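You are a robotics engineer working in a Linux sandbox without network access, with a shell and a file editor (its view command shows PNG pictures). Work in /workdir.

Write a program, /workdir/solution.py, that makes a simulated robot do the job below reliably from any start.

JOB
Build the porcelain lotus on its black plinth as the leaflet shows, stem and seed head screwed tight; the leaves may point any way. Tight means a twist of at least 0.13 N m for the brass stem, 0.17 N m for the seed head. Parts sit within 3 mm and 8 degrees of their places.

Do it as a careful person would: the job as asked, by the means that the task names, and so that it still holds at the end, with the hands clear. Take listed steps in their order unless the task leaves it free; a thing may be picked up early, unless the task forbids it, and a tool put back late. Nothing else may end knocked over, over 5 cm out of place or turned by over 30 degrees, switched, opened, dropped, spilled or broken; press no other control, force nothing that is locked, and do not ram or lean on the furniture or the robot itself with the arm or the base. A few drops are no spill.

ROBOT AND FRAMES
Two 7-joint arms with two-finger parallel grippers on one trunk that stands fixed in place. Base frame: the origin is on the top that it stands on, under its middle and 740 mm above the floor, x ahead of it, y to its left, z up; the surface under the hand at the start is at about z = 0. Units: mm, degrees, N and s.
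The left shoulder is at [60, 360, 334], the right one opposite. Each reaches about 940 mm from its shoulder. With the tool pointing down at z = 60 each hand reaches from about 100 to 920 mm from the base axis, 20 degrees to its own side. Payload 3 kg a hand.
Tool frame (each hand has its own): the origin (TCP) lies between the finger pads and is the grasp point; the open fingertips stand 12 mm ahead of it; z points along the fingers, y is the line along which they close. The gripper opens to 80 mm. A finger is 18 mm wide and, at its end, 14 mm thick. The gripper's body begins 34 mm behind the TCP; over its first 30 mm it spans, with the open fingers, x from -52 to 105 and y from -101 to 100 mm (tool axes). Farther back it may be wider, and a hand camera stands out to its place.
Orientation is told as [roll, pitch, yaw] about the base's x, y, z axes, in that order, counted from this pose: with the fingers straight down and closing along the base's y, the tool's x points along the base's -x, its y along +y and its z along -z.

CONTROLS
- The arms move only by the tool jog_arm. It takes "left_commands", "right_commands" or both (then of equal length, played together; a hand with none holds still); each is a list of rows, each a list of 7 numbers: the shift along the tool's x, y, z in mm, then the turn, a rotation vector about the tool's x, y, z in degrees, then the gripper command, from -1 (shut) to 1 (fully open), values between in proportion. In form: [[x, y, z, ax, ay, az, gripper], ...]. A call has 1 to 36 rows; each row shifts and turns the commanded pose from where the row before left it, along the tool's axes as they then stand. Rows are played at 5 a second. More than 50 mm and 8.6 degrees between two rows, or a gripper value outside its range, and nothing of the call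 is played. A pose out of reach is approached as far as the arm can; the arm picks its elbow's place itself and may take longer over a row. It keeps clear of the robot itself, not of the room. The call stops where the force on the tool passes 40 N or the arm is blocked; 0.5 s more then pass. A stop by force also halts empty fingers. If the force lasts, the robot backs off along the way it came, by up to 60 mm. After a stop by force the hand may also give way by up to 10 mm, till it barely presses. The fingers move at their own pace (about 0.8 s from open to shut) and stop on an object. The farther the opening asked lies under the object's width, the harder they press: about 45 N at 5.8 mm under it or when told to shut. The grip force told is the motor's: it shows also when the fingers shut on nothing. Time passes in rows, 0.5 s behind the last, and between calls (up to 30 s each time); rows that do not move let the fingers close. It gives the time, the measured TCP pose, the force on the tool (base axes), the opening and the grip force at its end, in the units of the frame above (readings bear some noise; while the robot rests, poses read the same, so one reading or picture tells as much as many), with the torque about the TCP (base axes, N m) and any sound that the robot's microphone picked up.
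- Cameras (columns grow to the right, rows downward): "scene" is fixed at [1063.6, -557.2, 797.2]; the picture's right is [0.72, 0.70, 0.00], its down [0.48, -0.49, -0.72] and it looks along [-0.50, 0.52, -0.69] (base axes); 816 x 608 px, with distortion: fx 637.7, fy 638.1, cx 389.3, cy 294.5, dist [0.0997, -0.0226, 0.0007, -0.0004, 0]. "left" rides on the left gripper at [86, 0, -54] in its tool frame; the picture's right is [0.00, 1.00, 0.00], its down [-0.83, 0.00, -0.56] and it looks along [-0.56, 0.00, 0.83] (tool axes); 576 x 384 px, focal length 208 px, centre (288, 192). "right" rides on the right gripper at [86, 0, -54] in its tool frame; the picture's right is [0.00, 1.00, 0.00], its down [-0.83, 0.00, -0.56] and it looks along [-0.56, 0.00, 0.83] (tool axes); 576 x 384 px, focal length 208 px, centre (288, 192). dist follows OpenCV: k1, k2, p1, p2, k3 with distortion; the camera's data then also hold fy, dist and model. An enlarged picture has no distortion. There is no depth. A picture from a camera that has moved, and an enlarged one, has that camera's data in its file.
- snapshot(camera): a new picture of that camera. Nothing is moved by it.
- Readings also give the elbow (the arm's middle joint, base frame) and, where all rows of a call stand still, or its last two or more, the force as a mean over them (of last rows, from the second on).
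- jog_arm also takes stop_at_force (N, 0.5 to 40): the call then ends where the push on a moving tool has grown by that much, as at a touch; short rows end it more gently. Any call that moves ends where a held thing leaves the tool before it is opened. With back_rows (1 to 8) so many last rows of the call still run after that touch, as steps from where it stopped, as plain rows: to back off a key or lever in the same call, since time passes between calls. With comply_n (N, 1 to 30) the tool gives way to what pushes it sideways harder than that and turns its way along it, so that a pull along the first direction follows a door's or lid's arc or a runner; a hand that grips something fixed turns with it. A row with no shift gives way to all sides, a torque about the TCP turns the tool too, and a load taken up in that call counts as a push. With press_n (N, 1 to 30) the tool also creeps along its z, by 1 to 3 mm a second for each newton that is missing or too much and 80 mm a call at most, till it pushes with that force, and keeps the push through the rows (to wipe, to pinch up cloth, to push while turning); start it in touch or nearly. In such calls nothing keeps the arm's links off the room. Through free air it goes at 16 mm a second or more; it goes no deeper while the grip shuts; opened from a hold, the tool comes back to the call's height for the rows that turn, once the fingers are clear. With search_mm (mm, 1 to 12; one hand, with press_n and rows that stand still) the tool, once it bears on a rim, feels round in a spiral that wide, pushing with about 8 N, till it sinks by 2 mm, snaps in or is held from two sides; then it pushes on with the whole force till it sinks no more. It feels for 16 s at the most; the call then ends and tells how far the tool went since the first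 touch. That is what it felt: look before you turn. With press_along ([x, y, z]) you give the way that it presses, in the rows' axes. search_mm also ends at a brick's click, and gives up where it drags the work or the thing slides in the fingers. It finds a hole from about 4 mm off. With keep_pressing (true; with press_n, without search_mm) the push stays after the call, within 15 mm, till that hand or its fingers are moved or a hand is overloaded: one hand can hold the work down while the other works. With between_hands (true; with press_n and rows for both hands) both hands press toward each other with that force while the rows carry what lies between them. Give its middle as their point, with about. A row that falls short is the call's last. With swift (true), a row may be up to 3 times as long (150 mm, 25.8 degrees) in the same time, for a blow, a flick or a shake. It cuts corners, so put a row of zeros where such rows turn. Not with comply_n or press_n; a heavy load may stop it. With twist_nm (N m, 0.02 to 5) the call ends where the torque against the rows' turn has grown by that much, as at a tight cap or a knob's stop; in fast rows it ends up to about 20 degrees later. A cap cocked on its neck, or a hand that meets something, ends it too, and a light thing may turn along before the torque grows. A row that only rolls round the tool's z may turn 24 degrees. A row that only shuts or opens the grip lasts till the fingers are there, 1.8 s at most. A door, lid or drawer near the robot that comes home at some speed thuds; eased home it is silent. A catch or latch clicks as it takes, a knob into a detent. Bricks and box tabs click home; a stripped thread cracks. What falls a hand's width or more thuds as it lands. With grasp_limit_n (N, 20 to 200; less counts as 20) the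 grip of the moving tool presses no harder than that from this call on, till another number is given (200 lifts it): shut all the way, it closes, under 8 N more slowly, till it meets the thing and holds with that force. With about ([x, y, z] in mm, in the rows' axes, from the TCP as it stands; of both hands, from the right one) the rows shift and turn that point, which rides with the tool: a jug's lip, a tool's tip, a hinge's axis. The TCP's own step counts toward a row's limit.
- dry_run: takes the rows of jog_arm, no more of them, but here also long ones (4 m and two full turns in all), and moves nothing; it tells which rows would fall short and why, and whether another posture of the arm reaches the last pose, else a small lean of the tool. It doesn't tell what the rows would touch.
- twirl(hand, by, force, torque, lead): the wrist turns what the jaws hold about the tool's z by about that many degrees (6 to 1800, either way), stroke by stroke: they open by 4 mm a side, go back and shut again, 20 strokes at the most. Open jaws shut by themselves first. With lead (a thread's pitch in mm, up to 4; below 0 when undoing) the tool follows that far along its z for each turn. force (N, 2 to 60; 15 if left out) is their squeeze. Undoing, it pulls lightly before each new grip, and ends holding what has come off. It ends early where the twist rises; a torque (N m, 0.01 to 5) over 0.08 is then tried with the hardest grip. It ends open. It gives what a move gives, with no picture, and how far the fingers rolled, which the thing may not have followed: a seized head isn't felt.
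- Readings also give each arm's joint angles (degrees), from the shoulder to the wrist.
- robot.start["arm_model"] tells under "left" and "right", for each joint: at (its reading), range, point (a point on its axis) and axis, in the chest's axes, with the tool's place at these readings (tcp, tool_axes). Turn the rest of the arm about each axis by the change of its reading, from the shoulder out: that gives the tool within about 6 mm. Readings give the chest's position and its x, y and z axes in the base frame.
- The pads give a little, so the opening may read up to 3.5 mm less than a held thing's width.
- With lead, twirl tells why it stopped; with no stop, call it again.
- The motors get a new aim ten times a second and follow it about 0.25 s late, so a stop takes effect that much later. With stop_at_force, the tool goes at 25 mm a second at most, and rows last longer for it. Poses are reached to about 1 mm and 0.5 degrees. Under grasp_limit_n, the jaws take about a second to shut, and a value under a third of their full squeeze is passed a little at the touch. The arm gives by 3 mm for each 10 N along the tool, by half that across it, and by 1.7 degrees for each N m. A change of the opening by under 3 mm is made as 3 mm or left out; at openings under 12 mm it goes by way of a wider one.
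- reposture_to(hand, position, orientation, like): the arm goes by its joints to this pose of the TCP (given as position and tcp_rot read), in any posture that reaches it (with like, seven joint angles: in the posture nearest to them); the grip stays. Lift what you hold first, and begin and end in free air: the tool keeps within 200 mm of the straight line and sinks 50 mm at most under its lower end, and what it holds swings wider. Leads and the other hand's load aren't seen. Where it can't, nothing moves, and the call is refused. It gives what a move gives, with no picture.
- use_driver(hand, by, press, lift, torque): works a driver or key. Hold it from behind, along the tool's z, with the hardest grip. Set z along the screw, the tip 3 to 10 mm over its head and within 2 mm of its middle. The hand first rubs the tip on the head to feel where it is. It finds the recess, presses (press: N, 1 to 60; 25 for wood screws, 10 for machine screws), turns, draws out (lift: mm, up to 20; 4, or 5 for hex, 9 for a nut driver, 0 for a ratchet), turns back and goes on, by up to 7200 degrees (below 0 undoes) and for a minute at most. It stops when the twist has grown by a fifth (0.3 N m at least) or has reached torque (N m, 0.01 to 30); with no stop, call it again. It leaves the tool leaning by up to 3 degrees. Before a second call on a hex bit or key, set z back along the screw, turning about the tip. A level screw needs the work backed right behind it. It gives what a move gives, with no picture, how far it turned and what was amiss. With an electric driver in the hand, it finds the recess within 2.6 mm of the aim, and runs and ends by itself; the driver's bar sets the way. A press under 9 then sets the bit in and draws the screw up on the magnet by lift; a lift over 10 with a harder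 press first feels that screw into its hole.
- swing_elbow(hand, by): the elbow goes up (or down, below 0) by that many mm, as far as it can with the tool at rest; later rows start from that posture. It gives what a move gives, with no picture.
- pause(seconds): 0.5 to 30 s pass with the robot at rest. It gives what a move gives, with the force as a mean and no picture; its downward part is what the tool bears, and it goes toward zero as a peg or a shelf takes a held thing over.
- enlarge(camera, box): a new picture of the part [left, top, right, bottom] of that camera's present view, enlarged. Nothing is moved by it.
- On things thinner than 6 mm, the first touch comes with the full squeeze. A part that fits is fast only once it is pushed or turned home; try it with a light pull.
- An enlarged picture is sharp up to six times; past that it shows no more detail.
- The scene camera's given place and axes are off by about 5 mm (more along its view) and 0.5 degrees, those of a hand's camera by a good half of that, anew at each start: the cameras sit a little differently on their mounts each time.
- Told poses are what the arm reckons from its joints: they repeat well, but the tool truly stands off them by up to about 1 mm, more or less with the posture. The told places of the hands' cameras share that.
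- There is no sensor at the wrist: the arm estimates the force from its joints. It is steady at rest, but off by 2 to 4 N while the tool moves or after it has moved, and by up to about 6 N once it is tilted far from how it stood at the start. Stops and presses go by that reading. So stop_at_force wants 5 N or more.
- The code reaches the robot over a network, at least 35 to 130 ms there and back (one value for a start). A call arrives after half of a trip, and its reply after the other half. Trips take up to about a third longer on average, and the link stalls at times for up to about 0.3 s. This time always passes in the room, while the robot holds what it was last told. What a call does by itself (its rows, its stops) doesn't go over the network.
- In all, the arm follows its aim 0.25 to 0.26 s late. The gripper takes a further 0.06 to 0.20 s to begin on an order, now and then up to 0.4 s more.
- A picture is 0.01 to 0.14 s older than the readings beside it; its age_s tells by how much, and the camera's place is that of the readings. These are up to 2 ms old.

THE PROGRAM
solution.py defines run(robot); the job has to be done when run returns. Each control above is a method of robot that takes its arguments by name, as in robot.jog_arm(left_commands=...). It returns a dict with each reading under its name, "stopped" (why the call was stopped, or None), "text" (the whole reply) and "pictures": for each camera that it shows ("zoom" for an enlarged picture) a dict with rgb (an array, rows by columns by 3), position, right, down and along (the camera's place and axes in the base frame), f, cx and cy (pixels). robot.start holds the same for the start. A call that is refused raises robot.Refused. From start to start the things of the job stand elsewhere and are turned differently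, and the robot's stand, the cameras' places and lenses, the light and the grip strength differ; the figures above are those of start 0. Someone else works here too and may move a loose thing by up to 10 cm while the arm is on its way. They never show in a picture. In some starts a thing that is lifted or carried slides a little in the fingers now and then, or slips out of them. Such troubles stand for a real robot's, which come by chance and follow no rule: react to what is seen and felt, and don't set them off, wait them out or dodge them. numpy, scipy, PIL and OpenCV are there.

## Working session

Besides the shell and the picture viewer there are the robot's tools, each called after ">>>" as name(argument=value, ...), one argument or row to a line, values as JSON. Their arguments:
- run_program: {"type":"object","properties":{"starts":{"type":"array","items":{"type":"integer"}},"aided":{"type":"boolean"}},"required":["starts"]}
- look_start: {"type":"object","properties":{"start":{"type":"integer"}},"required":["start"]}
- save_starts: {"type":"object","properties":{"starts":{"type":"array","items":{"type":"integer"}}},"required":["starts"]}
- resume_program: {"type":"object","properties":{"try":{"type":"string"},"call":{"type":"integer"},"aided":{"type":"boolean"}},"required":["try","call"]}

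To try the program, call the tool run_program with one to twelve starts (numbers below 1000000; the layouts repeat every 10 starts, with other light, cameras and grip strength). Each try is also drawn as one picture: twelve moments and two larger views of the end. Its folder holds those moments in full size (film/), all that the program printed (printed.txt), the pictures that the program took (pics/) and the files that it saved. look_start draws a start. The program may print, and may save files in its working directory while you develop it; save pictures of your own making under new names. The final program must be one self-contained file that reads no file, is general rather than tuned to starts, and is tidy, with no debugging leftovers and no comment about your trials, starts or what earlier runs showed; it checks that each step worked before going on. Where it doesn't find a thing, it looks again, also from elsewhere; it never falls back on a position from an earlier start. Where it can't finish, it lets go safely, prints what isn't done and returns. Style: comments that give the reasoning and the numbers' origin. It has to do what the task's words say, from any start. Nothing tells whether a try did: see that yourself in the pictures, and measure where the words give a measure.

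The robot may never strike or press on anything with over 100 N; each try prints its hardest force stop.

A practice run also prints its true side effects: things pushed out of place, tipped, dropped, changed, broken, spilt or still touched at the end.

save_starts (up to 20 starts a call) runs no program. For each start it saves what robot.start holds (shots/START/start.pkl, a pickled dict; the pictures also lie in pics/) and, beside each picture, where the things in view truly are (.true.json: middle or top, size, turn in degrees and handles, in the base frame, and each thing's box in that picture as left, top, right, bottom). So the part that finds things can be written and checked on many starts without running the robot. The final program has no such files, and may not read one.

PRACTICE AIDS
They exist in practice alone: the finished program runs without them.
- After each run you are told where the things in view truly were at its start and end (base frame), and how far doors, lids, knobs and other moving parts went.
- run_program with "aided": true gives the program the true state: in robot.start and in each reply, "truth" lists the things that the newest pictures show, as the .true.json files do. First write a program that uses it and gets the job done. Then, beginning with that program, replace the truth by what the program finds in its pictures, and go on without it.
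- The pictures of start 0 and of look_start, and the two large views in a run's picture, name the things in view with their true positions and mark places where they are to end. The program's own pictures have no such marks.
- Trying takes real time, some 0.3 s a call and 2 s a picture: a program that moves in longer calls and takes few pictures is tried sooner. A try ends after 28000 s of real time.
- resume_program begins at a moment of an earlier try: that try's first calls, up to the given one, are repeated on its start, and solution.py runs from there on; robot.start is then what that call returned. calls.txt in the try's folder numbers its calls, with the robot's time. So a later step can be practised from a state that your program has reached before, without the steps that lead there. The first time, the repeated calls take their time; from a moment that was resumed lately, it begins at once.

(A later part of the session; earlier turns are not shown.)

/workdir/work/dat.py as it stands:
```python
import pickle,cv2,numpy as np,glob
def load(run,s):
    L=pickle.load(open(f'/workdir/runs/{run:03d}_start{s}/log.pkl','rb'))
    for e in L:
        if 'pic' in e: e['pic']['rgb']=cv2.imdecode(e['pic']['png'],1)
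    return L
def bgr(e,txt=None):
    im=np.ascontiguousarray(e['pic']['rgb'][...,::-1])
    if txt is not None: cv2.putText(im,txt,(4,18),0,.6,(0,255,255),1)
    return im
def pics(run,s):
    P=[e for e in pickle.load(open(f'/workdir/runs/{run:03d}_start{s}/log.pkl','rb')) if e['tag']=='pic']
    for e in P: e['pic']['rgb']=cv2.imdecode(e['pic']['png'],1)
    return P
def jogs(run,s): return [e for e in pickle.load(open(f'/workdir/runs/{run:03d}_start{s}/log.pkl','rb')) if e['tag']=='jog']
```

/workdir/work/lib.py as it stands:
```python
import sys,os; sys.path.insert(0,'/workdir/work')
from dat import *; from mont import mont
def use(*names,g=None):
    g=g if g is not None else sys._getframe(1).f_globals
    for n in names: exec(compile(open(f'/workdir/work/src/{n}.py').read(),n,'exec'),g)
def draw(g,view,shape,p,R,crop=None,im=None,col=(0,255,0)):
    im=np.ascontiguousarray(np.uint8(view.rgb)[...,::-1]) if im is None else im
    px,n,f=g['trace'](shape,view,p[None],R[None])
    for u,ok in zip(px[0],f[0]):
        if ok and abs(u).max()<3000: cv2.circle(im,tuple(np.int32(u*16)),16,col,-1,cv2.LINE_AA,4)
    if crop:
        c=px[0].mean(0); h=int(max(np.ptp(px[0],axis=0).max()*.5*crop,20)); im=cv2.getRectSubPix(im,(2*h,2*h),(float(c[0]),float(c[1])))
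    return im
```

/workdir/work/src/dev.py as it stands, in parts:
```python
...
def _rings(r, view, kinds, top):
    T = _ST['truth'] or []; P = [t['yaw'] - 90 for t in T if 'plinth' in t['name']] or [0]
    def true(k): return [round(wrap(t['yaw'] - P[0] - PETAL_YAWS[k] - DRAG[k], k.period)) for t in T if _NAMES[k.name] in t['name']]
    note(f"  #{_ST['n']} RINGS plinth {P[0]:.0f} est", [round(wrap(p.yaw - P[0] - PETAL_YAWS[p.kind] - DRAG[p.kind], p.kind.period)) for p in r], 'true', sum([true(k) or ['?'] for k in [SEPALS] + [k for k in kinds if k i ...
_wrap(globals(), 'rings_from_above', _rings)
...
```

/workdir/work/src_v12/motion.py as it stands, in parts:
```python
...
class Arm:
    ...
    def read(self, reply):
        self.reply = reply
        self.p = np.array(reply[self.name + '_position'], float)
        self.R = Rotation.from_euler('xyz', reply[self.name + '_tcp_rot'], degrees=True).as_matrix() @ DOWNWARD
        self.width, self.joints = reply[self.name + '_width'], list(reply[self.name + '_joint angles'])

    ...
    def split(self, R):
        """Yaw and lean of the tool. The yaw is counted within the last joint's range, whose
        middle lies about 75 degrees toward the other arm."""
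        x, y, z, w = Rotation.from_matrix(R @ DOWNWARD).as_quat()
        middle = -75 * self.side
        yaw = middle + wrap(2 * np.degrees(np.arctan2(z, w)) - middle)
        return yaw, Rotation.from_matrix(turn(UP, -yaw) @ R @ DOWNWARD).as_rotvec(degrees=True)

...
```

```bash
cd /workdir/runs; for s in 7001 7002 7507; do echo "--- $s"; grep -E "RINGS|TURN_RING|PERTURB|jog true_up" 035_start$s/log.txt | sed -E 's/stopped in row ([0-9]+).*changed/row \1/; s/ +/ /g; s/\[\] \[\]//; s/RINGS plinth//' | cut -c1-100 | tail -n 62; done
```

```text
--- 7001
[ 795.8] #147  0 est [-3, -3, 2, -1] true [-5, -3, -4, 2, -1]
[ 795.8] #148  0 est [-3, -3, 2, -1] true [-5, -3, -4, 2, -1]
[ 795.8] PERTURB widest ring
[ 806.6] TURN_RING widest ring -10.5
[ 808.1] #149  0 est [8, 8, 13, 10] true [-4, 8, 8, 13, 10]
[ 818.0] TURN_RING widest ring 8.0
[ 819.0] #150  0 est [2, 1, 6, 4] true [-4, 1, 0, 6, 3]
[ 829.3] TURN_RING narrow ring 6.6
[ 830.9] #151  0 est [0, -4, 0, -2] true [-5, 0, -4, 0, -3]
[ 841.0] TURN_RING wide ring -4.0
[ 842.7] #152  0 est [0, 2, 6, 3] true [-5, 0, 2, 6, 3]
[ 852.8] TURN_RING narrow ring 6.2
[ 854.4] #153  0 est [0, -4, 1, -1] true [-6, -1, -4, 1, -2]
[ 854.4] #154  0 est [0, -4, 1, -1] true [-6, -1, -4, 1, -2]
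[ 854.4] PERTURB wide ring
[ 865.4] TURN_RING wide ring -10.7
[ 867.0] #155  0 est [0, 8, 12, 10] true [-5, 0, 8, 12, 9]
[ 877.1] TURN_RING wide ring 7.9
[ 878.9] #156  0 est [0, 1, 7, 5] true [-5, 0, 0, 7, 4]
[ 889.1] TURN_RING narrow ring 7.3
[ 890.8] #157  0 est [-4, -6, 2, -1] true [-9, -4, -6, 1, -2]
[ 901.0] TURN_RING wide ring -5.2
[ 902.7] #158  0 est [-4, 1, 6, 3] true [-9, -4, 0, 6, 3]
[ 912.5] TURN_RING widest ring -4.2
[ 913.5] #159  0 est [2, 6, 11, 8] true [-9, 1, 6, 11, 8]
[ 925.0] TURN_RING wide ring 6.4
[ 926.8] #160  0 est [1, 0, 5, 2] true [-9, 1, 0, 5, 2]
[ 937.0] TURN_RING narrow ring 5.3
[ 938.7] #161  0 est [2, -1, 1, -2] true [-9, 1, -2, 1, -2]
[ 938.7] #162  0 est [2, -1, 1, -2] true [-9, 1, -2, 1, -2]
[ 938.7] PERTURB narrow ring
[ 950.1] TURN_RING narrow ring 19.2
[ 952.1] #163  0 est [0, -3, -16, -17] true [-11, -1, -4, -16, -17]
[ 962.9] TURN_RING narrow ring -15.6
[ 964.5] #164  0 est [1, 6, 2, 0] true [-10, 0, 6, 1, 0]
[ 974.8] TURN_RING wide ring 6.3
[ 976.6] #165  0 est [0, 1, -2, -4] true [-10, -1, 2, -3, -4]
[ 976.6] #166  0 est [0, 2, -2, -4] true [-10, -1, 2, -3, -4]
[ 976.6] PERTURB smallest ring
[ 987.0] TURN_RING smallest ring -28.8
[ 988.7] #167  0 est [-1, 8, 24, 21] true [-10, 0, 8, 24, 21]
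[ 998.9] TURN_RING wide ring 8.2
[1000.6] #168  0 est [0, 1, 20, 16] true [-10, 0, 0, 19, 16]
[1011.1] TURN_RING narrow ring 19.9
[1012.9] #169  0 est [0, -19, 2, -1] true [-10, -1, -20, 2, -2]
[1023.6] TURN_RING wide ring -18.8
[1025.4] #170  0 est [4, 1, 23, 19] true [-9, 3, 2, 23, 19]
[1036.1] TURN_RING narrow ring 23.4
[1037.8] #171  0 est [1, -21, 1, -2] true [-11, 1, -20, 1, -2]
[1048.4] TURN_RING wide ring -20.2
[1050.2] #172  0 est [5, 1, 23, 20] true [-9, 5, 2, 23, 20]
[1059.9] TURN_RING widest ring 5.0
[1061.4] #173  0 est [2, -2, 20, 16] true [-10, 1, -2, 19, 16]
[1071.9] TURN_RING narrow ring 19.8
[1073.5] #174  0 est [1, -22, 0, -4] true [-10, 0, -22, -1, -4]
[1084.0] TURN_RING wide ring -21.5
[1085.8] #175  0 est [3, 1, 23, 19] true [-9, 3, 2, 22, 19]
[1096.5] TURN_RING narrow ring 22.8
[1098.2] #176  0 est [0, -18, 0, -2] true [-10, 0, -20, 0, -3]
[1108.6] TURN_RING wide ring -17.9
[1110.5] #177  0 est [3, 1, 20, 18] true [-10, 3, 0, 20, 18]
[1121.0] TURN_RING narrow ring 20.7
--- 7002
[ 550.8] TURN_RING widest ring -17.6
[ 552.3] #102  0 est [0] true [3, 0]
[ 598.0] #113  0 est [0, 1] true [3, 0, 0]
[ 598.0] #114  0 est [0, 1] true [3, 0, 0]
[ 598.0] PERTURB widest ring
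[ 609.8] TURN_RING widest ring 19.1
[ 611.1] #115  0 est [-17, -16] true [3, -17, -16]
[ 621.3] TURN_RING widest ring -17.6
[ 622.9] #116  0 est [-1, 0] true [3, -1, 0]
[ 668.6] #127  0 est [-1, 0, 1] true [3, -1, 0, 0]
[ 668.6] #128  0 est [-1, 0, 1] true [3, -1, 0, 0]
[ 668.6] PERTURB wide ring
[ 679.8] TURN_RING wide ring 12.0
[ 681.6] #129  0 est [-9, -12, -11] true [3, -9, -12, -12]
[ 691.4] TURN_RING widest ring -8.9
[ 692.4] #130  0 est [0, -3, -3] true [3, 0, -4, -3]
[ 756.9] #145  0 est [0, -4, -3, 0] true [3, 0, -4, -3, 0]
[ 756.9] #146  0 est [0, -4, -3, 0] true [3, 0, -4, -3, 0]
[ 756.9] PERTURB widest ring
[ 767.4] TURN_RING widest ring 10.0
[ 768.9] #147  0 est [-8, -11, -11, -7] true [2, -8, -12, -11, -8]
[ 778.9] TURN_RING widest ring -8.1
[ 780.5] #148  0 est [1, -3, -2, 1] true [3, 0, -2, -2, 1]
[ 780.5] #149  0 est [1, -3, -2, 1] true [3, 0, -2, -2, 1]
[ 780.5] PERTURB wide ring
[ 791.8] TURN_RING wide ring 7.4
[ 793.4] #150  0 est [1, -10, -10, -6] true [3, 0, -10, -10, -6]
[ 803.6] TURN_RING wide ring -10.3
[ 805.6] #151  0 est [1, 0, 0, 4] true [3, 1, 0, 0, 4]
[ 805.6] #152  0 est [1, 0, 0, 4] true [3, 1, 0, 0, 4]
[ 805.6] PERTURB narrow ring
[ 816.7] TURN_RING narrow ring 13.8
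[ 818.5] #153  0 est [-1, -3, -13, -9] true [2, -1, -4, -13, -9]
[ 829.1] TURN_RING narrow ring -12.9
[ 830.9] #154  0 est [3, 6, 2, 5] true [5, 3, 6, 1, 4]
[ 842.4] TURN_RING wide ring 6.0
[ 844.2] #155  0 est [3, 1, -2, 0] true [5, 2, 0, -2, 0]
[ 844.2] #156  0 est [2, 1, -2, 0] true [5, 2, 0, -2, 0]
[ 844.2] PERTURB smallest ring
[ 854.8] TURN_RING smallest ring -20.1
[ 856.4] #157  0 est [3, 3, 18, 20] true [5, 2, 2, 18, 20]
[ 866.8] TURN_RING narrow ring 18.0
[ 868.4] #158  0 est [0, -16, 1, 4] true [3, 0, -16, 1, 4]
[ 879.0] TURN_RING wide ring -16.3
[ 880.8] #159  0 est [4, 2, 20, 22] true [6, 4, 2, 19, 22]
[ 891.2] TURN_RING narrow ring 19.8
[ 892.9] #160  0 est [1, -18, 2, 6] true [4, 1, -18, 2, 5]
[ 903.4] TURN_RING wide ring -17.8
[ 905.3] #161  0 est [1, 0, 20, 23] true [4, 1, 0, 20, 23]
[ 915.7] TURN_RING narrow ring 20.1
[ 917.3] #162  0 est [0, -18, 2, 7] true [3, 0, -18, 1, 7]
[ 928.0] TURN_RING wide ring -18.0
[ 929.8] #163  0 est [4, 1, 22, 27] true [4, 3, 2, 22, 27]
[ 940.4] TURN_RING narrow ring 21.9
[ 942.0] #164  0 est [1, -19, 1, 6] true [1, 1, -20, 0, 6]
[ 952.7] TURN_RING wide ring -19.3
[ 954.6] #165  0 est [4, 0, 21, 26] true [3, 3, 0, 20, 26]
[ 965.4] TURN_RING narrow ring 20.6
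[ 967.0] #166  0 est [2, -19, 2, 8] true [2, 2, -18, 1, 7]
[ 977.5] TURN_RING wide ring -18.7
[ 979.3] #167  0 est [4, 0, 20, 26] true [3, 4, 0, 20, 26]
[ 990.9] TURN_RING narrow ring 20.2
--- 7507
[1094.8] PERTURB wide ring
[1105.0] TURN_RING wide ring 12.0
[1106.5] #178  0 est [0, -22, -13, -17] true [1, 1, -22, -14, -17]
[1116.5] TURN_RING wide ring -21.5
[1118.3] #179  0 est [3, 0, 8, 5] true [2, 3, 0, 8, 4]
[1128.3] TURN_RING narrow ring 8.1
[1129.9] #180  0 est [3, -6, 0, -3] true [2, 3, -6, 0, -3]
[1140.0] TURN_RING wide ring -5.6
[1142.5] #181  0 est [3, 2, 8, 4] true [2, 3, 2, 7, 4]
[1153.8] TURN_RING narrow ring 7.7
[1155.4] #182  0 est [2, -4, 0, -4] true [1, 1, -4, -1, -4]
[1166.2] TURN_RING wide ring -4.3
[1167.8] #183  0 est [2, 1, 5, 1] true [1, 1, 2, 4, 1]
[1177.9] TURN_RING narrow ring 4.7
[1179.4] #184  0 est [2, 3, 0, -4] true [1, 1, 2, 0, -4]
[1179.4] #185  0 est [2, 3, 0, -4] true [1, 1, 2, 0, -4]
[1179.4] PERTURB narrow ring
[1190.0] TURN_RING narrow ring -23.9
[1191.6] #186  0 est [5, 22, 26, 21] true [5, 5, -22, 25, 21]
[1201.2] TURN_RING widest ring 4.7
[1202.6] #187  0 est [0, 18, 21, 17] true [5, 0, 18, 21, 17]
[1212.4] TURN_RING wide ring 17.8
[1213.9] #188  0 est [-2, 0, 6, 2] true [4, -2, 0, 5, 2]
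[1223.8] TURN_RING narrow ring 5.9
[1225.3] #189  0 est [-2, -4, 2, -2] true [4, -2, -4, 1, -2]
[1235.5] TURN_RING wide ring -4.4
[1237.1] #190  0 est [-2, 2, 8, 4] true [4, -2, 2, 8, 4]
[1246.6] TURN_RING narrow ring 8.3
[1248.1] #191  0 est [-3, -4, 2, -2] true [3, -3, -4, 1, -2]
[1258.3] TURN_RING wide ring -4.1
[1259.8] #192  0 est [-4, 1, 7, 4] true [3, -3, 0, 6, 3]
[1269.3] TURN_RING narrow ring 6.8
[1270.9] #193  0 est [-5, -3, 1, -2] true [1, -5, -4, 1, -2]
[1280.1] TURN_RING widest ring -5.4
[1281.5] #194  0 est [0, 3, 7, 3] true [2, 0, 2, 6, 3]
[1291.2] TURN_RING narrow ring 6.6
[1292.8] #195  0 est [0, -2, 1, -2] true [2, 1, -2, 1, -2]
[1292.8] #196  0 est [0, -2, 1, -2] true [2, 1, -2, 1, -2]
[1292.8] PERTURB smallest ring
[1302.7] TURN_RING smallest ring -23.9
[1304.2] #197  0 est [0, -2, 20, 23] true [2, 1, -2, 19, 22]
[1314.0] TURN_RING narrow ring 19.7
[1315.7] #198  0 est [-1, -19, 0, 4] true [2, -1, -20, -1, 4]
[1325.4] TURN_RING wide ring -19.2
[1327.1] #199  0 est [4, 1, 21, 24] true [6, 4, 2, 20, 24]
[1337.0] TURN_RING narrow ring 20.7
[1338.6] #200  0 est [0, -21, -2, 4] true [3, -1, -20, -2, 4]
[1348.3] TURN_RING wide ring -20.6
[1350.1] #201  0 est [2, 0, 19, 25] true [4, 2, 0, 19, 24]
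[1360.2] TURN_RING narrow ring 19.4
[1361.7] #202  0 est [0, -18, 0, 7] true [3, 0, -18, 0, 6]
[1371.7] TURN_RING wide ring -18.4
[1373.4] #203  0 est [3, 1, 20, 26] true [5, 3, 2, 20, 26]
[1384.2] TURN_RING narrow ring 20.3
[1385.8] #204  0 est [-1, -20, -1, 8] true [2, -1, -20, -1, 8]
[1395.6] TURN_RING wide ring -19.6
[1397.4] #205  0 est [3, 1, 20, 28] true [4, 3, 0, 19, 28]
[1407.8] TURN_RING narrow ring 19.9
[1409.4] #206  0 est [2, -19, 1, 11] true [3, 1, -18, 0, 11]
[1419.2] TURN_RING wide ring -18.7
[1420.9] #207  0 est [2, 0, 20, 30] true [3, 3, 0, 19, -30]
[1430.9] TURN_RING narrow ring 20.1
```

```bash
cd /workdir/runs; grep -n -m1 "== 1 " 035_start7506/log.txt; awk '/== 1 /{exit} {print}' 035_start7506/log.txt | sed -E 's/ +/ /g' | cut -c1-175 | tail -n 62
```

```text
66:[ 264.6] == 1 bead elbows [[150.9, -342.1, 646.9], [165.1, 356.1, 643.1]]
[ 3.2] #4 fit_plinth 0.76 plinth [473.52 40.73 0. ] ax [ 0. 0. 57.3] yaw -0.2 TRUE [470.0, 40.0, 21.0] yaw 90.0 tilt 0
[ 3.2] #4 fit_plinth 0.76 plinth [473.52 40.73 0. ] ax [ 0. 0. 57.3] yaw -0.2 TRUE [470.0, 40.0, 21.0] yaw 90.0 tilt 0
[ 11.3] #6 recognise stem at [ 396. -177.01 90. ] 0.63 stem [ 396.18 -180.38 10. ] ax [-0. -0. 57.3] yaw 0.0 TRUE [395.0, -180.0, 101.0] yaw 180.0 tilt 0
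[ 11.3] grasp right [ 396.18 -180.38 165. ] 0 [ 0. -0. 0.] out [0. 0. 0.]
[ 15.3] #7 line_up 0.68 stem [ 396.75 -179.77 10. ] ax [-0. -0. 57.3] yaw 0.0 TRUE [395.0, -180.0, 101.0] yaw 180.0 tilt 0
[ 23.9] picked stem [ 0.18 -0.27 154.7 ] ax [ 0.1 0.1 -57.3] yaw 90.0 w 7.9 27.6
[ 26.4] #8 post [470.73 40.82 0. ] plinth [473.52 40.73 0. ]
[ 26.4] #9 stem_in_hand 0.63 stem [526.86 63.64 65.17] ax [ 0.37 0.33 57.3 ] yaw 22.6 TRUE [526.0, 63.0, 155.0] yaw -157.0 tilt 0
[ 26.4] held stem [ 0.87 -0.04 154.72] ax [ -0.32 0.01 -57.3 ] yaw -46.2 w 7.9
[ 30.6] jog feel_foot right stopped in row 1 (right hand): the force on the tool changed [] [] [468.9, 47.6, 195.8] [0.8, 0.5, 0.7] 7.9
[ 31.6] felt stem [ 0.87 -0.04 154.8 ] ax [ -0.32 0.01 -57.3 ] yaw -46.2
[ 31.6] #10 stem_in_hand 0.64 stem [469.32 38.76 48.93] ax [ 0.64 0.69 57.29] yaw 22.7 TRUE [469.0, 39.0, 140.0] yaw -157.0 tilt 1
[ 31.6] held stem [ 1.63 -0.15 154.8 ] ax [ -0.6 0.05 -57.29] yaw 87.3 w 7.9
[ 34.9] jog thread right stopped in row 1 (right hand): the force on the tool changed [] [] [471.9, 40.9, 189.7] [-0.8, 0.2, -4.0] 7.9
[ 34.9] threaded base [470.35 40.38 34.9 ] lowest 35.0 tcp [471.9 40.9 189.7] 23 [ 0.1 -0. -0. ] [-0.8, 0.2, -4.0]
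[ 36.9] turn right 45 T [-0.23, 0.37, -0.03] F [2.7, 0.8, -4.0] 27.5 7.9 [472. 39.4 189.5]
[ 43.4] #11 fit_plinth 0.75 plinth [469.92 38.91 0. ] ax [ 0. 0. 57.3] yaw -0.1 TRUE [470.0, 40.0, 21.0] yaw 90.0 tilt 0
[ 43.4] #11 fit_plinth 0.75 plinth [469.92 38.91 0. ] ax [ 0. 0. 57.3] yaw -0.1 TRUE [470.0, 40.0, 21.0] yaw 90.0 tilt 0
[ 43.4] #11 fit_plinth 0.75 plinth [469.92 38.91 0. ] ax [ 0. 0. 57.3] yaw -0.1 TRUE [470.0, 40.0, 21.0] yaw 90.0 tilt 0
[ 48.9] jog hold_plinth left stopped in row 8 (left hand): the force on the tool changed [] [] [471.3, 69.2, 42.6] [2.2, -1.4, 2.1] 68.0
[ 50.6] hold left [473. 68.3 42.6] [1.0, -0.9, 21.5]
[ 60.8] #12 look_at 0.68 stem [468.92 38.25 34.84] ax [ 0. 0. 57.3] yaw 0.0 TRUE [470.0, 40.0, 126.0] yaw 158.0 tilt 0
[ 67.5] turn right 237 T [-0.07, -0.01, -0.02] F [8.1, -2.7, -1.5] 27.0 7.9 [473.3 35.2 189.3]
[ 71.8] #13 look_at 0.69 stem [470.71 34.03 34.04] ax [ 0. 0. 57.3] yaw 0.0 TRUE [472.0, 36.0, 125.0] yaw -81.0 tilt 0
[ 78.2] turn right 237 T [-0.19, 0.13, 0.02] F [7.2, 4.6, -1.0] 26.7 7.9 [473.7 34.1 188.3]
[ 82.3] #14 look_at 0.69 stem [471.2 32.78 33.23] ax [ 0. 0. 57.3] yaw 0.0 TRUE [473.0, 35.0, 124.0] yaw 43.0 tilt 0
[ 88.9] turn right 237 T [-0.06, -0.07, -0.11] F [7.6, -4.1, -1.0] 27.2 7.9 [474.9 29.4 188.6]
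[ 93.0] #15 look_at 0.71 stem [472.06 27.92 32.42] ax [ 0. 0. 57.3] yaw 0.0 TRUE [473.0, 30.0, 123.0] yaw 166.0 tilt 0
[ 98.2] turn right 237 T [-0.04, -0.36, -0.1] F [5.0, -0.6, 0.0] 27.0 7.9 [475.7 27.5 186.6]
[ 102.3] #16 look_at 0.69 stem [473.15 26.01 31.61] ax [ 0. 0. 57.3] yaw 0.0 TRUE [474.0, 28.0, 122.0] yaw -71.0 tilt 0
[ 108.7] turn right 237 T [-0.32, -0.23, -0.17] F [7.2, 2.7, -1.5] 27.2 7.9 [476.1 25.6 185.9]
[ 112.8] #17 look_at 0.70 stem [473.92 24.15 30.81] ax [ 0. 0. 57.3] yaw 0.0 TRUE [475.0, 26.0, 121.0] yaw 52.0 tilt 0
[ 118.7] turn right 237 T [-0.12, 0.27, -0.04] F [5.2, 0.0, 1.4] 27.1 7.9 [475.2 23.6 185.4]
[ 122.6] #18 look_at 0.71 stem [474.21 21.98 30. ] ax [ 0. 0. 57.3] yaw 0.0 TRUE [475.0, 23.0, 121.0] yaw -157.0 tilt 0
[ 141.1] turn right 24 T [0.13, -0.22, 0.06] F [-6.7, 0.4, -1.6] 27.2 23.2 [469.6 23.7 45.1]
[ 146.3] SETBACK in tighten_foot the jaws did not close on the stem's foot
[ 164.3] ALL inspect lotus_plin:21/85/0 brass_stem:121/-162/0
[ 164.3] #19 fit_plinth 0.75 plinth [471.93 44.6 0. ] ax [ 0. 0. 57.3] yaw 84.9 TRUE [469.0, 44.0, 21.0] yaw 85.0 tilt 0
[ 164.3] #19 fit_plinth 0.75 plinth [471.92 44.57 0. ] ax [ 0. 0. 57.3] yaw -5.1 TRUE [469.0, 44.0, 21.0] yaw 85.0 tilt 0
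[ 164.3] #19 fit_plinth 0.75 plinth [471.93 44.6 0. ] ax [ 0. 0. 57.3] yaw 84.9 TRUE [469.0, 44.0, 21.0] yaw 85.0 tilt 0
[ 164.3] #19 inspect 0.66 stem [471.46 44.6 31.01] ax [ 0. 0. 57.3] yaw 0.0 TRUE [469.0, 44.0, 121.0] yaw -162.0 tilt 0
[ 168.2] #20 fit_plinth 0.76 plinth [469.03 43.54 0. ] ax [ 0. 0. 57.3] yaw 85.1 TRUE [469.0, 44.0, 21.0] yaw 85.0 tilt 0
[ 168.2] #20 fit_plinth 0.76 plinth [469.03 43.54 0. ] ax [ 0. 0. 57.3] yaw 85.1 TRUE [469.0, 44.0, 21.0] yaw 85.0 tilt 0
[ 168.2] #20 fit_plinth 0.76 plinth [469.03 43.54 0. ] ax [ 0. 0. 57.3] yaw 85.1 TRUE [469.0, 44.0, 21.0] yaw 85.0 tilt 0
[ 173.6] jog hold_plinth left stopped in row 8 (left hand): the force on the tool changed [] [] [475.4, 74.1, 42.6] [0.2, 0.0, 2.7] 68.0
[ 175.3] hold left [476.6 74.1 42.6] [0.4, -0.2, 20.4]
[ 185.2] #21 look_at 0.70 stem [468.67 43.01 31.51] ax [ 0. 0. 57.3] yaw 0.0 TRUE [469.0, 44.0, 121.0] yaw -162.0 tilt 0
[ 191.8] turn right 230 T [0.04, 0.0, -0.07] F [1.8, 3.7, 2.2] 27.2 7.9 [470. 43.5 186.8]
[ 195.9] #22 look_at 0.70 stem [467.81 42.02 30.76] ax [ 0. 0. 57.3] yaw 0.0 TRUE [469.0, 43.0, 121.0] yaw -162.0 tilt 0
[ 202.7] turn right 230 T [0.02, 0.2, -0.04] F [3.0, 3.5, 0.7] 26.8 7.9 [469. 43.1 186. ]
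[ 206.6] #23 look_at 0.70 stem [467.8 41.92 30. ] ax [ 0. 0. 57.3] yaw 0.0 TRUE [469.0, 43.0, 121.0] yaw -162.0 tilt 0
[ 226.8] jog swivel right stopped in row 13 (left hand): the force on the tool passed [] [] [469.3, 32.3, 47.0] [1.1, 0.0, -0.9] 22.7
[ 226.8] turn right 24 T [-0.04, 0.02, 0.08] F [1.1, 0.0, -0.9] 26.9 22.7 [469.3 32.3 47. ]
[ 238.2] jog swivel right stopped in row 14 (right hand): the held thing left the tool [] [] [479.2, 26.9, 45.9] [0.0, -6.1, -0.8] 0.0
[ 238.2] turn right 24 T [0.12, -0.01, -0.75] F [0.0, -6.1, -0.8] 20.7 0.0 [479.2 26.9 45.9]
[ 247.7] jog swivel right stopped in row 14 (left hand): the force on the tool passed [] [] [475.1, 35.6, 47.8] [4.3, 1.1, 2.0] 0.0
[ 247.7] turn right 24 T [-0.16, -0.21, 0.1] F [4.3, 1.1, 2.0] 20.8 0.0 [475.1 35.6 47.8]
[ 264.6] ALL inspect lotus_plin:21/119/0 brass_stem:121/-65/0
[ 264.6] #24 fit_plinth 0.69 plinth [457.03 52.09 0. ] ax [ 0. 0. 57.3] yaw 28.8 TRUE [454.0, 52.0, 21.0] yaw 119.0 tilt 0
[ 264.6] #24 fit_plinth 0.10 plinth [473.59 43.93 0. ] ax [ 0. 0. 57.3] yaw 83.7 TRUE [454.0, 52.0, 21.0] yaw 119.0 tilt 0
[ 264.6] #24 fit_plinth 0.69 plinth [457.03 52.09 0. ] ax [ 0. 0. 57.3] yaw 28.8 TRUE [454.0, 52.0, 21.0] yaw 119.0 tilt 0
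[ 264.6] #24 inspect 0.71 stem [456.46 52.09 31.27] ax [ 0. 0. 57.3] yaw 0.0 TRUE [454.0, 52.0, 121.0] yaw -65.0 tilt 0
```

```bash
cd /workdir/work; python3 - <<'E'
from lib import *
use('motion')
for s in (7001,7002):
    J=[j for j in jogs(35,s) if j['clock']>740]
    for i,j in enumerate(J):
        if j['opts'].get('stop_at_force')==6 and j['ctx']=='turn_ring':
            h=j['hand']; f=lambda k:(np.array(J[k]['r'][h+'_position']))
            p=f(i); r=p[:2]-[469.5,-10 if s==7001 else 40]
            print(s,j['clock'],'r %.1f yaw %.0f'%(np.hypot(*r),np.degrees(np.arctan2(r[1],r[0]))),'z0 %.1f stop %.1f up %.1f after %.1f'%(f(i-1)[2],p[2],f(i+1)[2],f(i+2)[2]),bool(j['r']['stopped']),'w',j['r'][h+'_width'],'Fz',[J[k]['r'][h+'_force'][2] for k in (i-1,i,i+1,i+2)])
E
```

```text
7001 802.8 r 64.4 yaw -1 z0 194.2 stop 179.8 up 180.7 after 180.7 False w 17.5 Fz [0.7, 0.8, 0.8, 0.2]
7001 814.0 r 64.0 yaw 9 z0 194.6 stop 180.4 up 181.5 after 180.9 False w 18.5 Fz [0.8, 0.9, 0.8, 0.5]
7001 825.5 r 42.7 yaw -5 z0 214.7 stop 200.8 up 200.5 after 200.5 False w 17.2 Fz [1.9, 4.7, 2.8, 1.9]
7001 837.3 r 54.5 yaw -24 z0 205.5 stop 192.0 up 192.1 after 192.2 False w 17.2 Fz [0.1, 1.7, 0.6, 0.4]
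7001 849.0 r 43.0 yaw -3 z0 214.3 stop 201.0 up 201.2 after 200.6 False w 17.2 Fz [-0.1, 4.9, 3.4, 3.2]
7001 861.6 r 53.5 yaw -25 z0 205.5 stop 191.6 up 192.0 after 192.5 False w 16.9 Fz [0.7, 2.0, 0.8, -0.3]
7001 873.3 r 54.1 yaw -12 z0 205.5 stop 191.9 up 192.1 after 192.5 False w 17.2 Fz [0.4, 1.1, 0.1, 0.7]
7001 885.2 r 43.3 yaw -2 z0 213.5 stop 201.0 up 201.0 after 201.4 False w 17.2 Fz [0.5, 4.7, 2.9, 2.2]
7001 897.4 r 53.8 yaw -26 z0 206.0 stop 191.3 up 191.6 after 191.8 False w 17.2 Fz [0.0, 2.4, 1.7, 0.7]
7001 908.8 r 63.3 yaw -3 z0 194.6 stop 179.9 up 180.6 after 180.6 False w 17.0 Fz [-0.3, 1.4, 0.9, -0.6]
7001 920.7 r 54.6 yaw -14 z0 206.1 stop 191.8 up 193.3 after 192.0 False w 15.0 Fz [0.4, 3.5, 2.8, -0.3]
7001 933.4 r 43.3 yaw -4 z0 213.9 stop 201.0 up 201.3 after 201.9 True w 18.5 Fz [0.3, 1.9, -0.7, 0.5]
7001 945.9 r 42.3 yaw -7 z0 214.4 stop 200.3 up 200.3 after 200.1 False w 17.2 Fz [-0.3, 3.6, 3.5, 2.7]
7001 958.8 r 43.3 yaw -26 z0 213.3 stop 200.5 up 200.4 after 200.9 False w 17.2 Fz [1.6, 2.3, 1.2, 0.7]
7001 971.0 r 53.9 yaw -13 z0 206.3 stop 191.4 up 191.7 after 191.7 False w 17.3 Fz [-0.2, 3.6, 1.9, 1.1]
7001 995.0 r 54.3 yaw -11 z0 206.1 stop 192.0 up 192.3 after 192.5 False w 16.9 Fz [1.0, 2.2, 1.6, 0.1]
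7001 1006.9 r 42.7 yaw 11 z0 213.5 stop 200.7 up 200.8 after 200.7 False w 17.2 Fz [1.1, 2.9, 0.5, 1.0]
7001 1019.4 r 53.4 yaw 7 z0 207.0 stop 191.0 up 192.0 after 192.0 False w 17.3 Fz [1.0, 1.0, 0.3, 0.5]
7001 1031.8 r 42.4 yaw 13 z0 214.3 stop 200.6 up 200.5 after 200.3 False w 17.2 Fz [-0.1, 4.0, 4.0, 2.4]
7001 1044.3 r 54.9 yaw 5 z0 206.4 stop 190.7 up 191.9 after 192.3 False w 17.4 Fz [0.1, 1.8, 1.1, 1.0]
7001 1056.2 r 63.1 yaw 7 z0 194.4 stop 180.9 up 181.1 after 181.5 False w 17.3 Fz [0.5, 1.4, 1.4, 0.7]
7001 1067.8 r 43.1 yaw 10 z0 214.2 stop 200.2 up 200.1 after 200.0 False w 17.2 Fz [1.3, 4.2, 4.1, 2.7]
7001 1079.7 r 53.0 yaw 4 z0 206.3 stop 190.9 up 191.7 after 192.0 False w 17.5 Fz [-0.6, 2.1, 1.0, 0.8]
7001 1092.1 r 43.0 yaw 12 z0 213.7 stop 201.0 up 200.9 after 200.8 False w 16.8 Fz [0.5, 2.7, 1.5, -0.1]
7001 1104.6 r 53.4 yaw 7 z0 206.1 stop 190.7 up 191.7 after 191.9 False w 16.7 Fz [0.4, 1.3, 0.5, -0.8]
7001 1116.8 r 42.2 yaw 11 z0 213.5 stop 200.3 up 200.5 after 200.7 False w 16.7 Fz [0.0, 3.8, 2.0, 2.7]
7002 763.3 r 65.8 yaw 3 z0 193.5 stop 180.4 up 181.7 after 181.4 False w 16.5 Fz [0.7, 0.5, 0.1, 0.0]
7002 775.0 r 66.7 yaw -6 z0 195.2 stop 179.2 up 180.2 after 179.9 False w 17.1 Fz [0.1, 1.4, 0.3, 0.6]
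7002 787.9 r 55.9 yaw 22 z0 206.3 stop 190.9 up 192.0 after 191.1 False w 17.1 Fz [0.3, 1.1, 0.4, 0.9]
7002 799.7 r 56.4 yaw 14 z0 205.6 stop 191.3 up 192.6 after 192.3 False w 16.8 Fz [0.1, -0.2, -0.5, -0.7]
7002 812.6 r 45.2 yaw -9 z0 213.4 stop 201.4 up 201.0 after 200.8 False w 17.1 Fz [0.1, 2.6, 1.9, 2.5]
7002 825.1 r 44.3 yaw -20 z0 214.1 stop 200.6 up 200.7 after 200.7 False w 16.8 Fz [-0.6, 3.6, 2.0, 2.7]
7002 838.5 r 56.5 yaw -13 z0 205.4 stop 192.3 up 193.7 after 193.4 True w 16.8 Fz [-0.4, 1.3, -0.1, 0.1]
7002 862.7 r 44.9 yaw 8 z0 214.0 stop 201.0 up 201.0 after 200.8 False w 16.8 Fz [-1.4, 3.9, 2.9, 3.6]
7002 874.9 r 55.5 yaw 10 z0 206.4 stop 191.1 up 191.2 after 191.5 False w 17.1 Fz [-0.3, 1.7, 0.9, -0.8]
7002 887.1 r 44.3 yaw 10 z0 214.0 stop 200.5 up 200.5 after 200.7 False w 17.1 Fz [-0.1, 3.9, 3.1, 2.1]
7002 899.3 r 56.2 yaw 7 z0 205.8 stop 192.0 up 193.1 after 193.2 False w 17.1 Fz [0.5, 0.0, 0.1, -0.4]
7002 911.6 r 44.8 yaw 11 z0 214.1 stop 200.5 up 200.6 after 200.7 False w 17.1 Fz [-0.7, 3.7, 2.6, 2.4]
7002 923.7 r 55.7 yaw 8 z0 205.5 stop 191.9 up 192.8 after 192.5 False w 17.1 Fz [-0.6, 1.3, 0.3, -0.1]
7002 936.1 r 44.3 yaw 12 z0 213.6 stop 200.6 up 200.7 after 200.7 False w 17.4 Fz [-0.3, 3.8, 0.7, 1.2]
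7002 948.5 r 56.3 yaw 6 z0 205.9 stop 191.1 up 192.0 after 192.2 False w 17.1 Fz [-1.2, -0.2, -1.0, -0.8]
7002 961.1 r 44.3 yaw 11 z0 214.5 stop 200.5 up 200.4 after 200.5 False w 17.1 Fz [-0.1, 4.8, 2.6, 2.4]
7002 973.4 r 56.0 yaw 6 z0 206.1 stop 191.1 up 191.0 after 191.1 False w 17.1 Fz [0.1, 1.1, 1.0, -0.2]
7002 985.8 r 44.5 yaw 12 z0 214.7 stop 200.7 up 201.1 after 200.8 False w 17.4 Fz [0.3, 2.5, 2.5, 1.2]
```

```bash
cd /workdir/work; cat > st_walk.py <<'E'
import glob,re,sys,numpy as np
np.set_printoptions(suppress=True,precision=1,linewidth=200)
def V(s): return np.array([float(x) for x in s.replace(',',' ').split()])
for f in sorted(sum([glob.glob(f'../runs/{r}_*/log.txt') for r in sys.argv[1:]],[])):
    T=open(f).read().split('== 1 ')[0]
    E=[];U=[];D=[];F=[];g=0;mount=re.findall(r'mount right \[(.*?)\]',T)
    for l in T.split('\n'):
        m=re.search(r'look_at \S+ stem \[(.*?)\].*TRUE \[(.*?)\]',l)
        if m: E.append(V(m[1])[:2]);U.append(V(m[2])[:2])
        m=re.search(r'turn \w+ 2\d\d T .*F \[(.*?)\] (\S+) \S+ \[(.*?)\]',l)
        if m and E: D.append(V(m[3])[:2]-E[-1]);F.append(V(m[1])[:2]);g=m[2]
    if len(E)<7: continue
    E,U=np.array(E[:7]),np.array(U[:7]); fin=re.findall(r'inspect \S+ stem .*TRUE \[(.*?)\]',T)
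    print(f[8:-8].ljust(14),'y0',U[0][1],'walk',U[-1]-U[0],'bias',(E-U).mean(0),'tcp-cmd',np.mean(D[:6],0),'F',np.mean(F[:6],0),'grip',g,'foot',V(fin[0])[:2]-U[-1] if fin else '', 'mount',V(mount[0])[:3])
E
python3 st_walk.py 029 031 033 035
```

```text
029_start120   y0 -10.0 walk [0. 0.] bias [ 0.1 -0.2] tcp-cmd [-0.3 -0.5] F [ 1.5 -2.4] grip 34.0 foot [0. 0.] mount [-1.6  1.7 -5.8]
029_start121   y0 -10.0 walk [0. 0.] bias [-0.3  0.6] tcp-cmd [-0.4 -0.6] F [-0.5 -2.3] grip 24.6 foot [0. 0.] mount [-1.6 -0.4  0.2]
029_start122   y0 40.0 walk [0. 0.] bias [-0.3  0.1] tcp-cmd [-0.2 -0.1] F [-1.3 -2. ] grip 25.9 foot [0. 0.] mount [1.8 1.4 1. ]
029_start123   y0 -10.0 walk [0. 0.] bias [-1.7 -0. ] tcp-cmd [ 1.9 -0.2] F [4.7 1.2] grip 33.3 foot [-1. -1.] mount [-2.2  0.7  3.6]
029_start124   y0 -10.0 walk [0. 0.] bias [ 0.7 -0.1] tcp-cmd [-1.2  0.4] F [-3.5  0.6] grip 22.0 foot [0. 0.] mount [ 2.9  3.4 -1. ]
029_start125   y0 -10.0 walk [0. 0.] bias [ 0.2 -0.9] tcp-cmd [0.2 0.2] F [1.1 1.5] grip 29.7 foot [ 0. -1.] mount [ 0.2 -1.1  0.6]
029_start126   y0 40.0 walk [0. 0.] bias [0.3 0. ] tcp-cmd [-0.2 -0. ] F [-2.2 -0.7] grip 31.9 foot [0. 0.] mount [ 1.8 -1.9  1.1]
029_start127   y0 -10.0 walk [0. 0.] bias [-0.6 -1. ] tcp-cmd [0.4 0.1] F [0.8 1.6] grip 19.7 foot [0. 0.] mount [-3.7 -1.   0.6]
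029_start128   y0 -10.0 walk [ 0. -1.] bias [0.3 0.7] tcp-cmd [-0.7 -0.5] F [-1.2 -4.5] grip 28.6 foot [ 0. -1.] mount [ 0.3  0.9 -3. ]
029_start129   y0 -10.0 walk [0. 0.] bias [-0.6 -0.4] tcp-cmd [1.4 0. ] F [6.7 1.1] grip 30.0 foot [-1.  0.] mount [ 0.1 -2.2 -3.8]
029_start137   y0 -10.0 walk [ 2. -4.] bias [-0.7 -0.6] tcp-cmd [ 1.7 -0.1] F [5.2 2.4] grip 32.7 foot [-1.  0.] mount [-1.7  1.2  0.7]
029_start138   y0 -10.0 walk [0. 0.] bias [-0.8 -0.1] tcp-cmd [ 0.9 -0.1] F [4.  0.5] grip 33.8 foot [0. 0.] mount [-1.9 -1.1 -3.8]
031_start130   y0 -10.0 walk [0. 0.] bias [ 0.7 -0.8] tcp-cmd [0.1 0.1] F [ 0.  -1.5] grip 32.9 foot [0. 0.] mount [-1.5  2.1 -2.3]
031_start131   y0 -10.0 walk [0. 0.] bias [-0.7 -1. ] tcp-cmd [1.1 0.4] F [2.5 4.8] grip 32.8 foot [ 0. -1.] mount [ 1.7  1.2 -1.7]
031_start132   y0 40.0 walk [0. 0.] bias [ 0.  -0.3] tcp-cmd [0.1 0.2] F [0.4 1.5] grip 32.1 foot [0. 0.] mount [-0.8  0.3 -4.8]
031_start133   y0 -10.0 walk [0. 0.] bias [ 0.7 -1.1] tcp-cmd [0.1 0.3] F [-0.1  0.9] grip 30.9 foot [-1.  0.] mount [3.7 0.5 3.5]
031_start134   y0 -10.0 walk [0. 0.] bias [-0.5 -0.8] tcp-cmd [ 0.5 -0.2] F [ 2.  -1.2] grip 29.5 foot [0. 0.] mount [-0.5  3.8 -3.2]
031_start135   y0 -10.0 walk [0. 0.] bias [-1.1 -0.3] tcp-cmd [ 1.5 -0. ] F [4.3 2.9] grip 29.2 foot [ 0. -1.] mount [-1.3  1.6 -1.7]
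031_start136   y0 40.0 walk [0. 0.] bias [-1.4  0.5] tcp-cmd [1.5 0.1] F [4.  1.7] grip 24.1 foot [-1.  0.] mount [-3.4  1.  -2.4]
031_start139   y0 -10.0 walk [0. 0.] bias [ 0.3 -0.5] tcp-cmd [0.  0.2] F [-1.3  0.3] grip 31.3 foot [0. 0.] mount [ 0.8 -1.7 -2.1]
031_start4025  y0 -10.0 walk [ 0. -1.] bias [ 0.6 -0.3] tcp-cmd [0.3 0.1] F [3.  1.4] grip 34.8 foot [0. 0.] mount [ 0.9  0.7 -1.1]
031_start4026  y0 40.0 walk [0. 0.] bias [-0.8 -0.2] tcp-cmd [1.1 0.1] F [1.3 1.4] grip 26.0 foot [0. 0.] mount [ 2.3 -0.6 -2.1]
031_start4027  y0 -10.0 walk [0. 0.] bias [-0.3  0.2] tcp-cmd [ 0.2 -0.2] F [-0.4 -1. ] grip 23.7 foot [0. 0.] mount [-3.2  0.5 -0. ]
031_start4028  y0 -10.0 walk [ 0. -1.] bias [-0.8  0.1] tcp-cmd [0.6 0.2] F [ 2.6 -0.4] grip 33.6 foot [0. 0.] mount [ 3.1  1.4 -0.2]
033_start140   y0 -10.0 walk [0. 0.] bias [0.6 0.3] tcp-cmd [-1.  -0.1] F [-3.3 -2. ] grip 26.7 foot [0. 0.] mount [ 0.8 -0.7 -4.5]
033_start141   y0 -10.0 walk [0. 0.] bias [-0.8 -0.5] tcp-cmd [1.3 0.2] F [4.  1.8] grip 30.9 foot [0. 0.] mount [-0.9  0.4 -3.4]
033_start142   y0 39.0 walk [-1.  0.] bias [-0.  -0.6] tcp-cmd [0.9 0.1] F [1.9 3.5] grip 33.0 foot [ 0. -1.] mount [ 1.1  1.6 -2.6]
033_start143   y0 -10.0 walk [0. 0.] bias [-0.8 -0.2] tcp-cmd [ 1.1 -0.2] F [5.3 2.1] grip 33.2 foot [0. 0.] mount [ 2.1  0.4 -2.8]
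033_start144   y0 -9.0 walk [-1. -1.] bias [-1.   0.1] tcp-cmd [ 0.9 -0.5] F [2.9 0.1] grip 24.0 foot [0. 0.] mount [ 2.  -1.7 -0.6]
033_start145   y0 -10.0 walk [-3. -7.] bias [-0.3 -0.6] tcp-cmd [ 0.1 -0.6] F [ 2.4 -2.4] grip 30.7 foot [ 1. -1.] mount [-1.6  1.4  2.8]
033_start146   y0 41.0 walk [0. 0.] bias [-0.3  1.1] tcp-cmd [ 0.  -0.4] F [ 3.3 -4.8] grip 30.2 foot [0. 0.] mount [-1.6 -1.6  1.8]
033_start147   y0 -10.0 walk [-3. -9.] bias [-0.3 -0.2] tcp-cmd [ 0.1 -1.1] F [ 0.5 -4.8] grip 29.8 foot [ 0. -3.] mount [ 0.7  3.8 -5.8]
033_start148   y0 -10.0 walk [0. 0.] bias [0.6 0.7] tcp-cmd [-0.5 -0.9] F [-2.8 -3. ] grip 24.3 foot [0. 0.] mount [ 1.3 -0.6 -1.1]
033_start149   y0 -10.0 walk [0. 0.] bias [-0.6 -0.6] tcp-cmd [1.1 0.3] F [2.  0.9] grip 35.3 foot [0. 0.] mount [-0.3 -1.7  3.1]
033_start4026  y0 42.0 walk [ 0. -1.] bias [-1.  -0.7] tcp-cmd [ 1.3 -0. ] F [3.1 2.1] grip 25.9 foot [0. 0.] mount [ 2.3 -0.6 -2.2]
033_start4027  y0 -10.0 walk [0. 0.] bias [-0.1  0.2] tcp-cmd [-0.  -0.2] F [ 1.  -0.6] grip 24.6 foot [ -47. -125.] mount [-3.2  0.5 -0. ]
035_start200   y0 -10.0 walk [ 1. -1.] bias [-0.7 -0.3] tcp-cmd [1.2 0. ] F [2.4 1.6] grip 33.3 foot [-1.  0.] mount [0.  2.  0.7]
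035_start7001  y0 -10.0 walk [0. 0.] bias [-1.1 -0.5] tcp-cmd [ 1.6 -0.1] F [6.3 2.1] grip 31.7 foot [-1. -1.] mount [2.  2.2 2.4]
035_start7002  y0 40.0 walk [0. 0.] bias [-0.2 -0.5] tcp-cmd [0.9 0.3] F [0.4 1.6] grip 32.1 foot [0. 0.] mount [ 1.2  0.  -3.8]
035_start7003  y0 -10.0 walk [0. 0.] bias [-0.6  0.2] tcp-cmd [ 0.9 -0.1] F [2.2 0.6] grip 26.2 foot [0. 0.] mount [-2.6  1.  -3.2]
035_start7504  y0 -10.0 walk [0. 0.] bias [-0.7 -0.1] tcp-cmd [ 0.1 -0.1] F [-0.6  0.9] grip 34.4 foot [0. 0.] mount [-0.5  0.2  5.3]
035_start7505  y0 -11.0 walk [0. 0.] bias [0.8 1.9] tcp-cmd [-1.2 -1.1] F [-3.7 -3.8] grip 22.9 foot [0. 0.] mount [ 1.4 -0.1 -4.7]
035_start7506  y0 40.0 walk [  5. -17.] bias [-1.1 -1.8] tcp-cmd [ 3.2 -1.3] F [ 6.7 -0. ] grip 26.8 foot [-6. 21.] mount [-1.3 -0.8  0.2]
035_start7507  y0 -10.0 walk [0. 0.] bias [-0.6 -0. ] tcp-cmd [0.5 0. ] F [ 0.1 -2.1] grip 22.0 foot [0. 0.] mount [ 0.7  3.2 -5.8]
```

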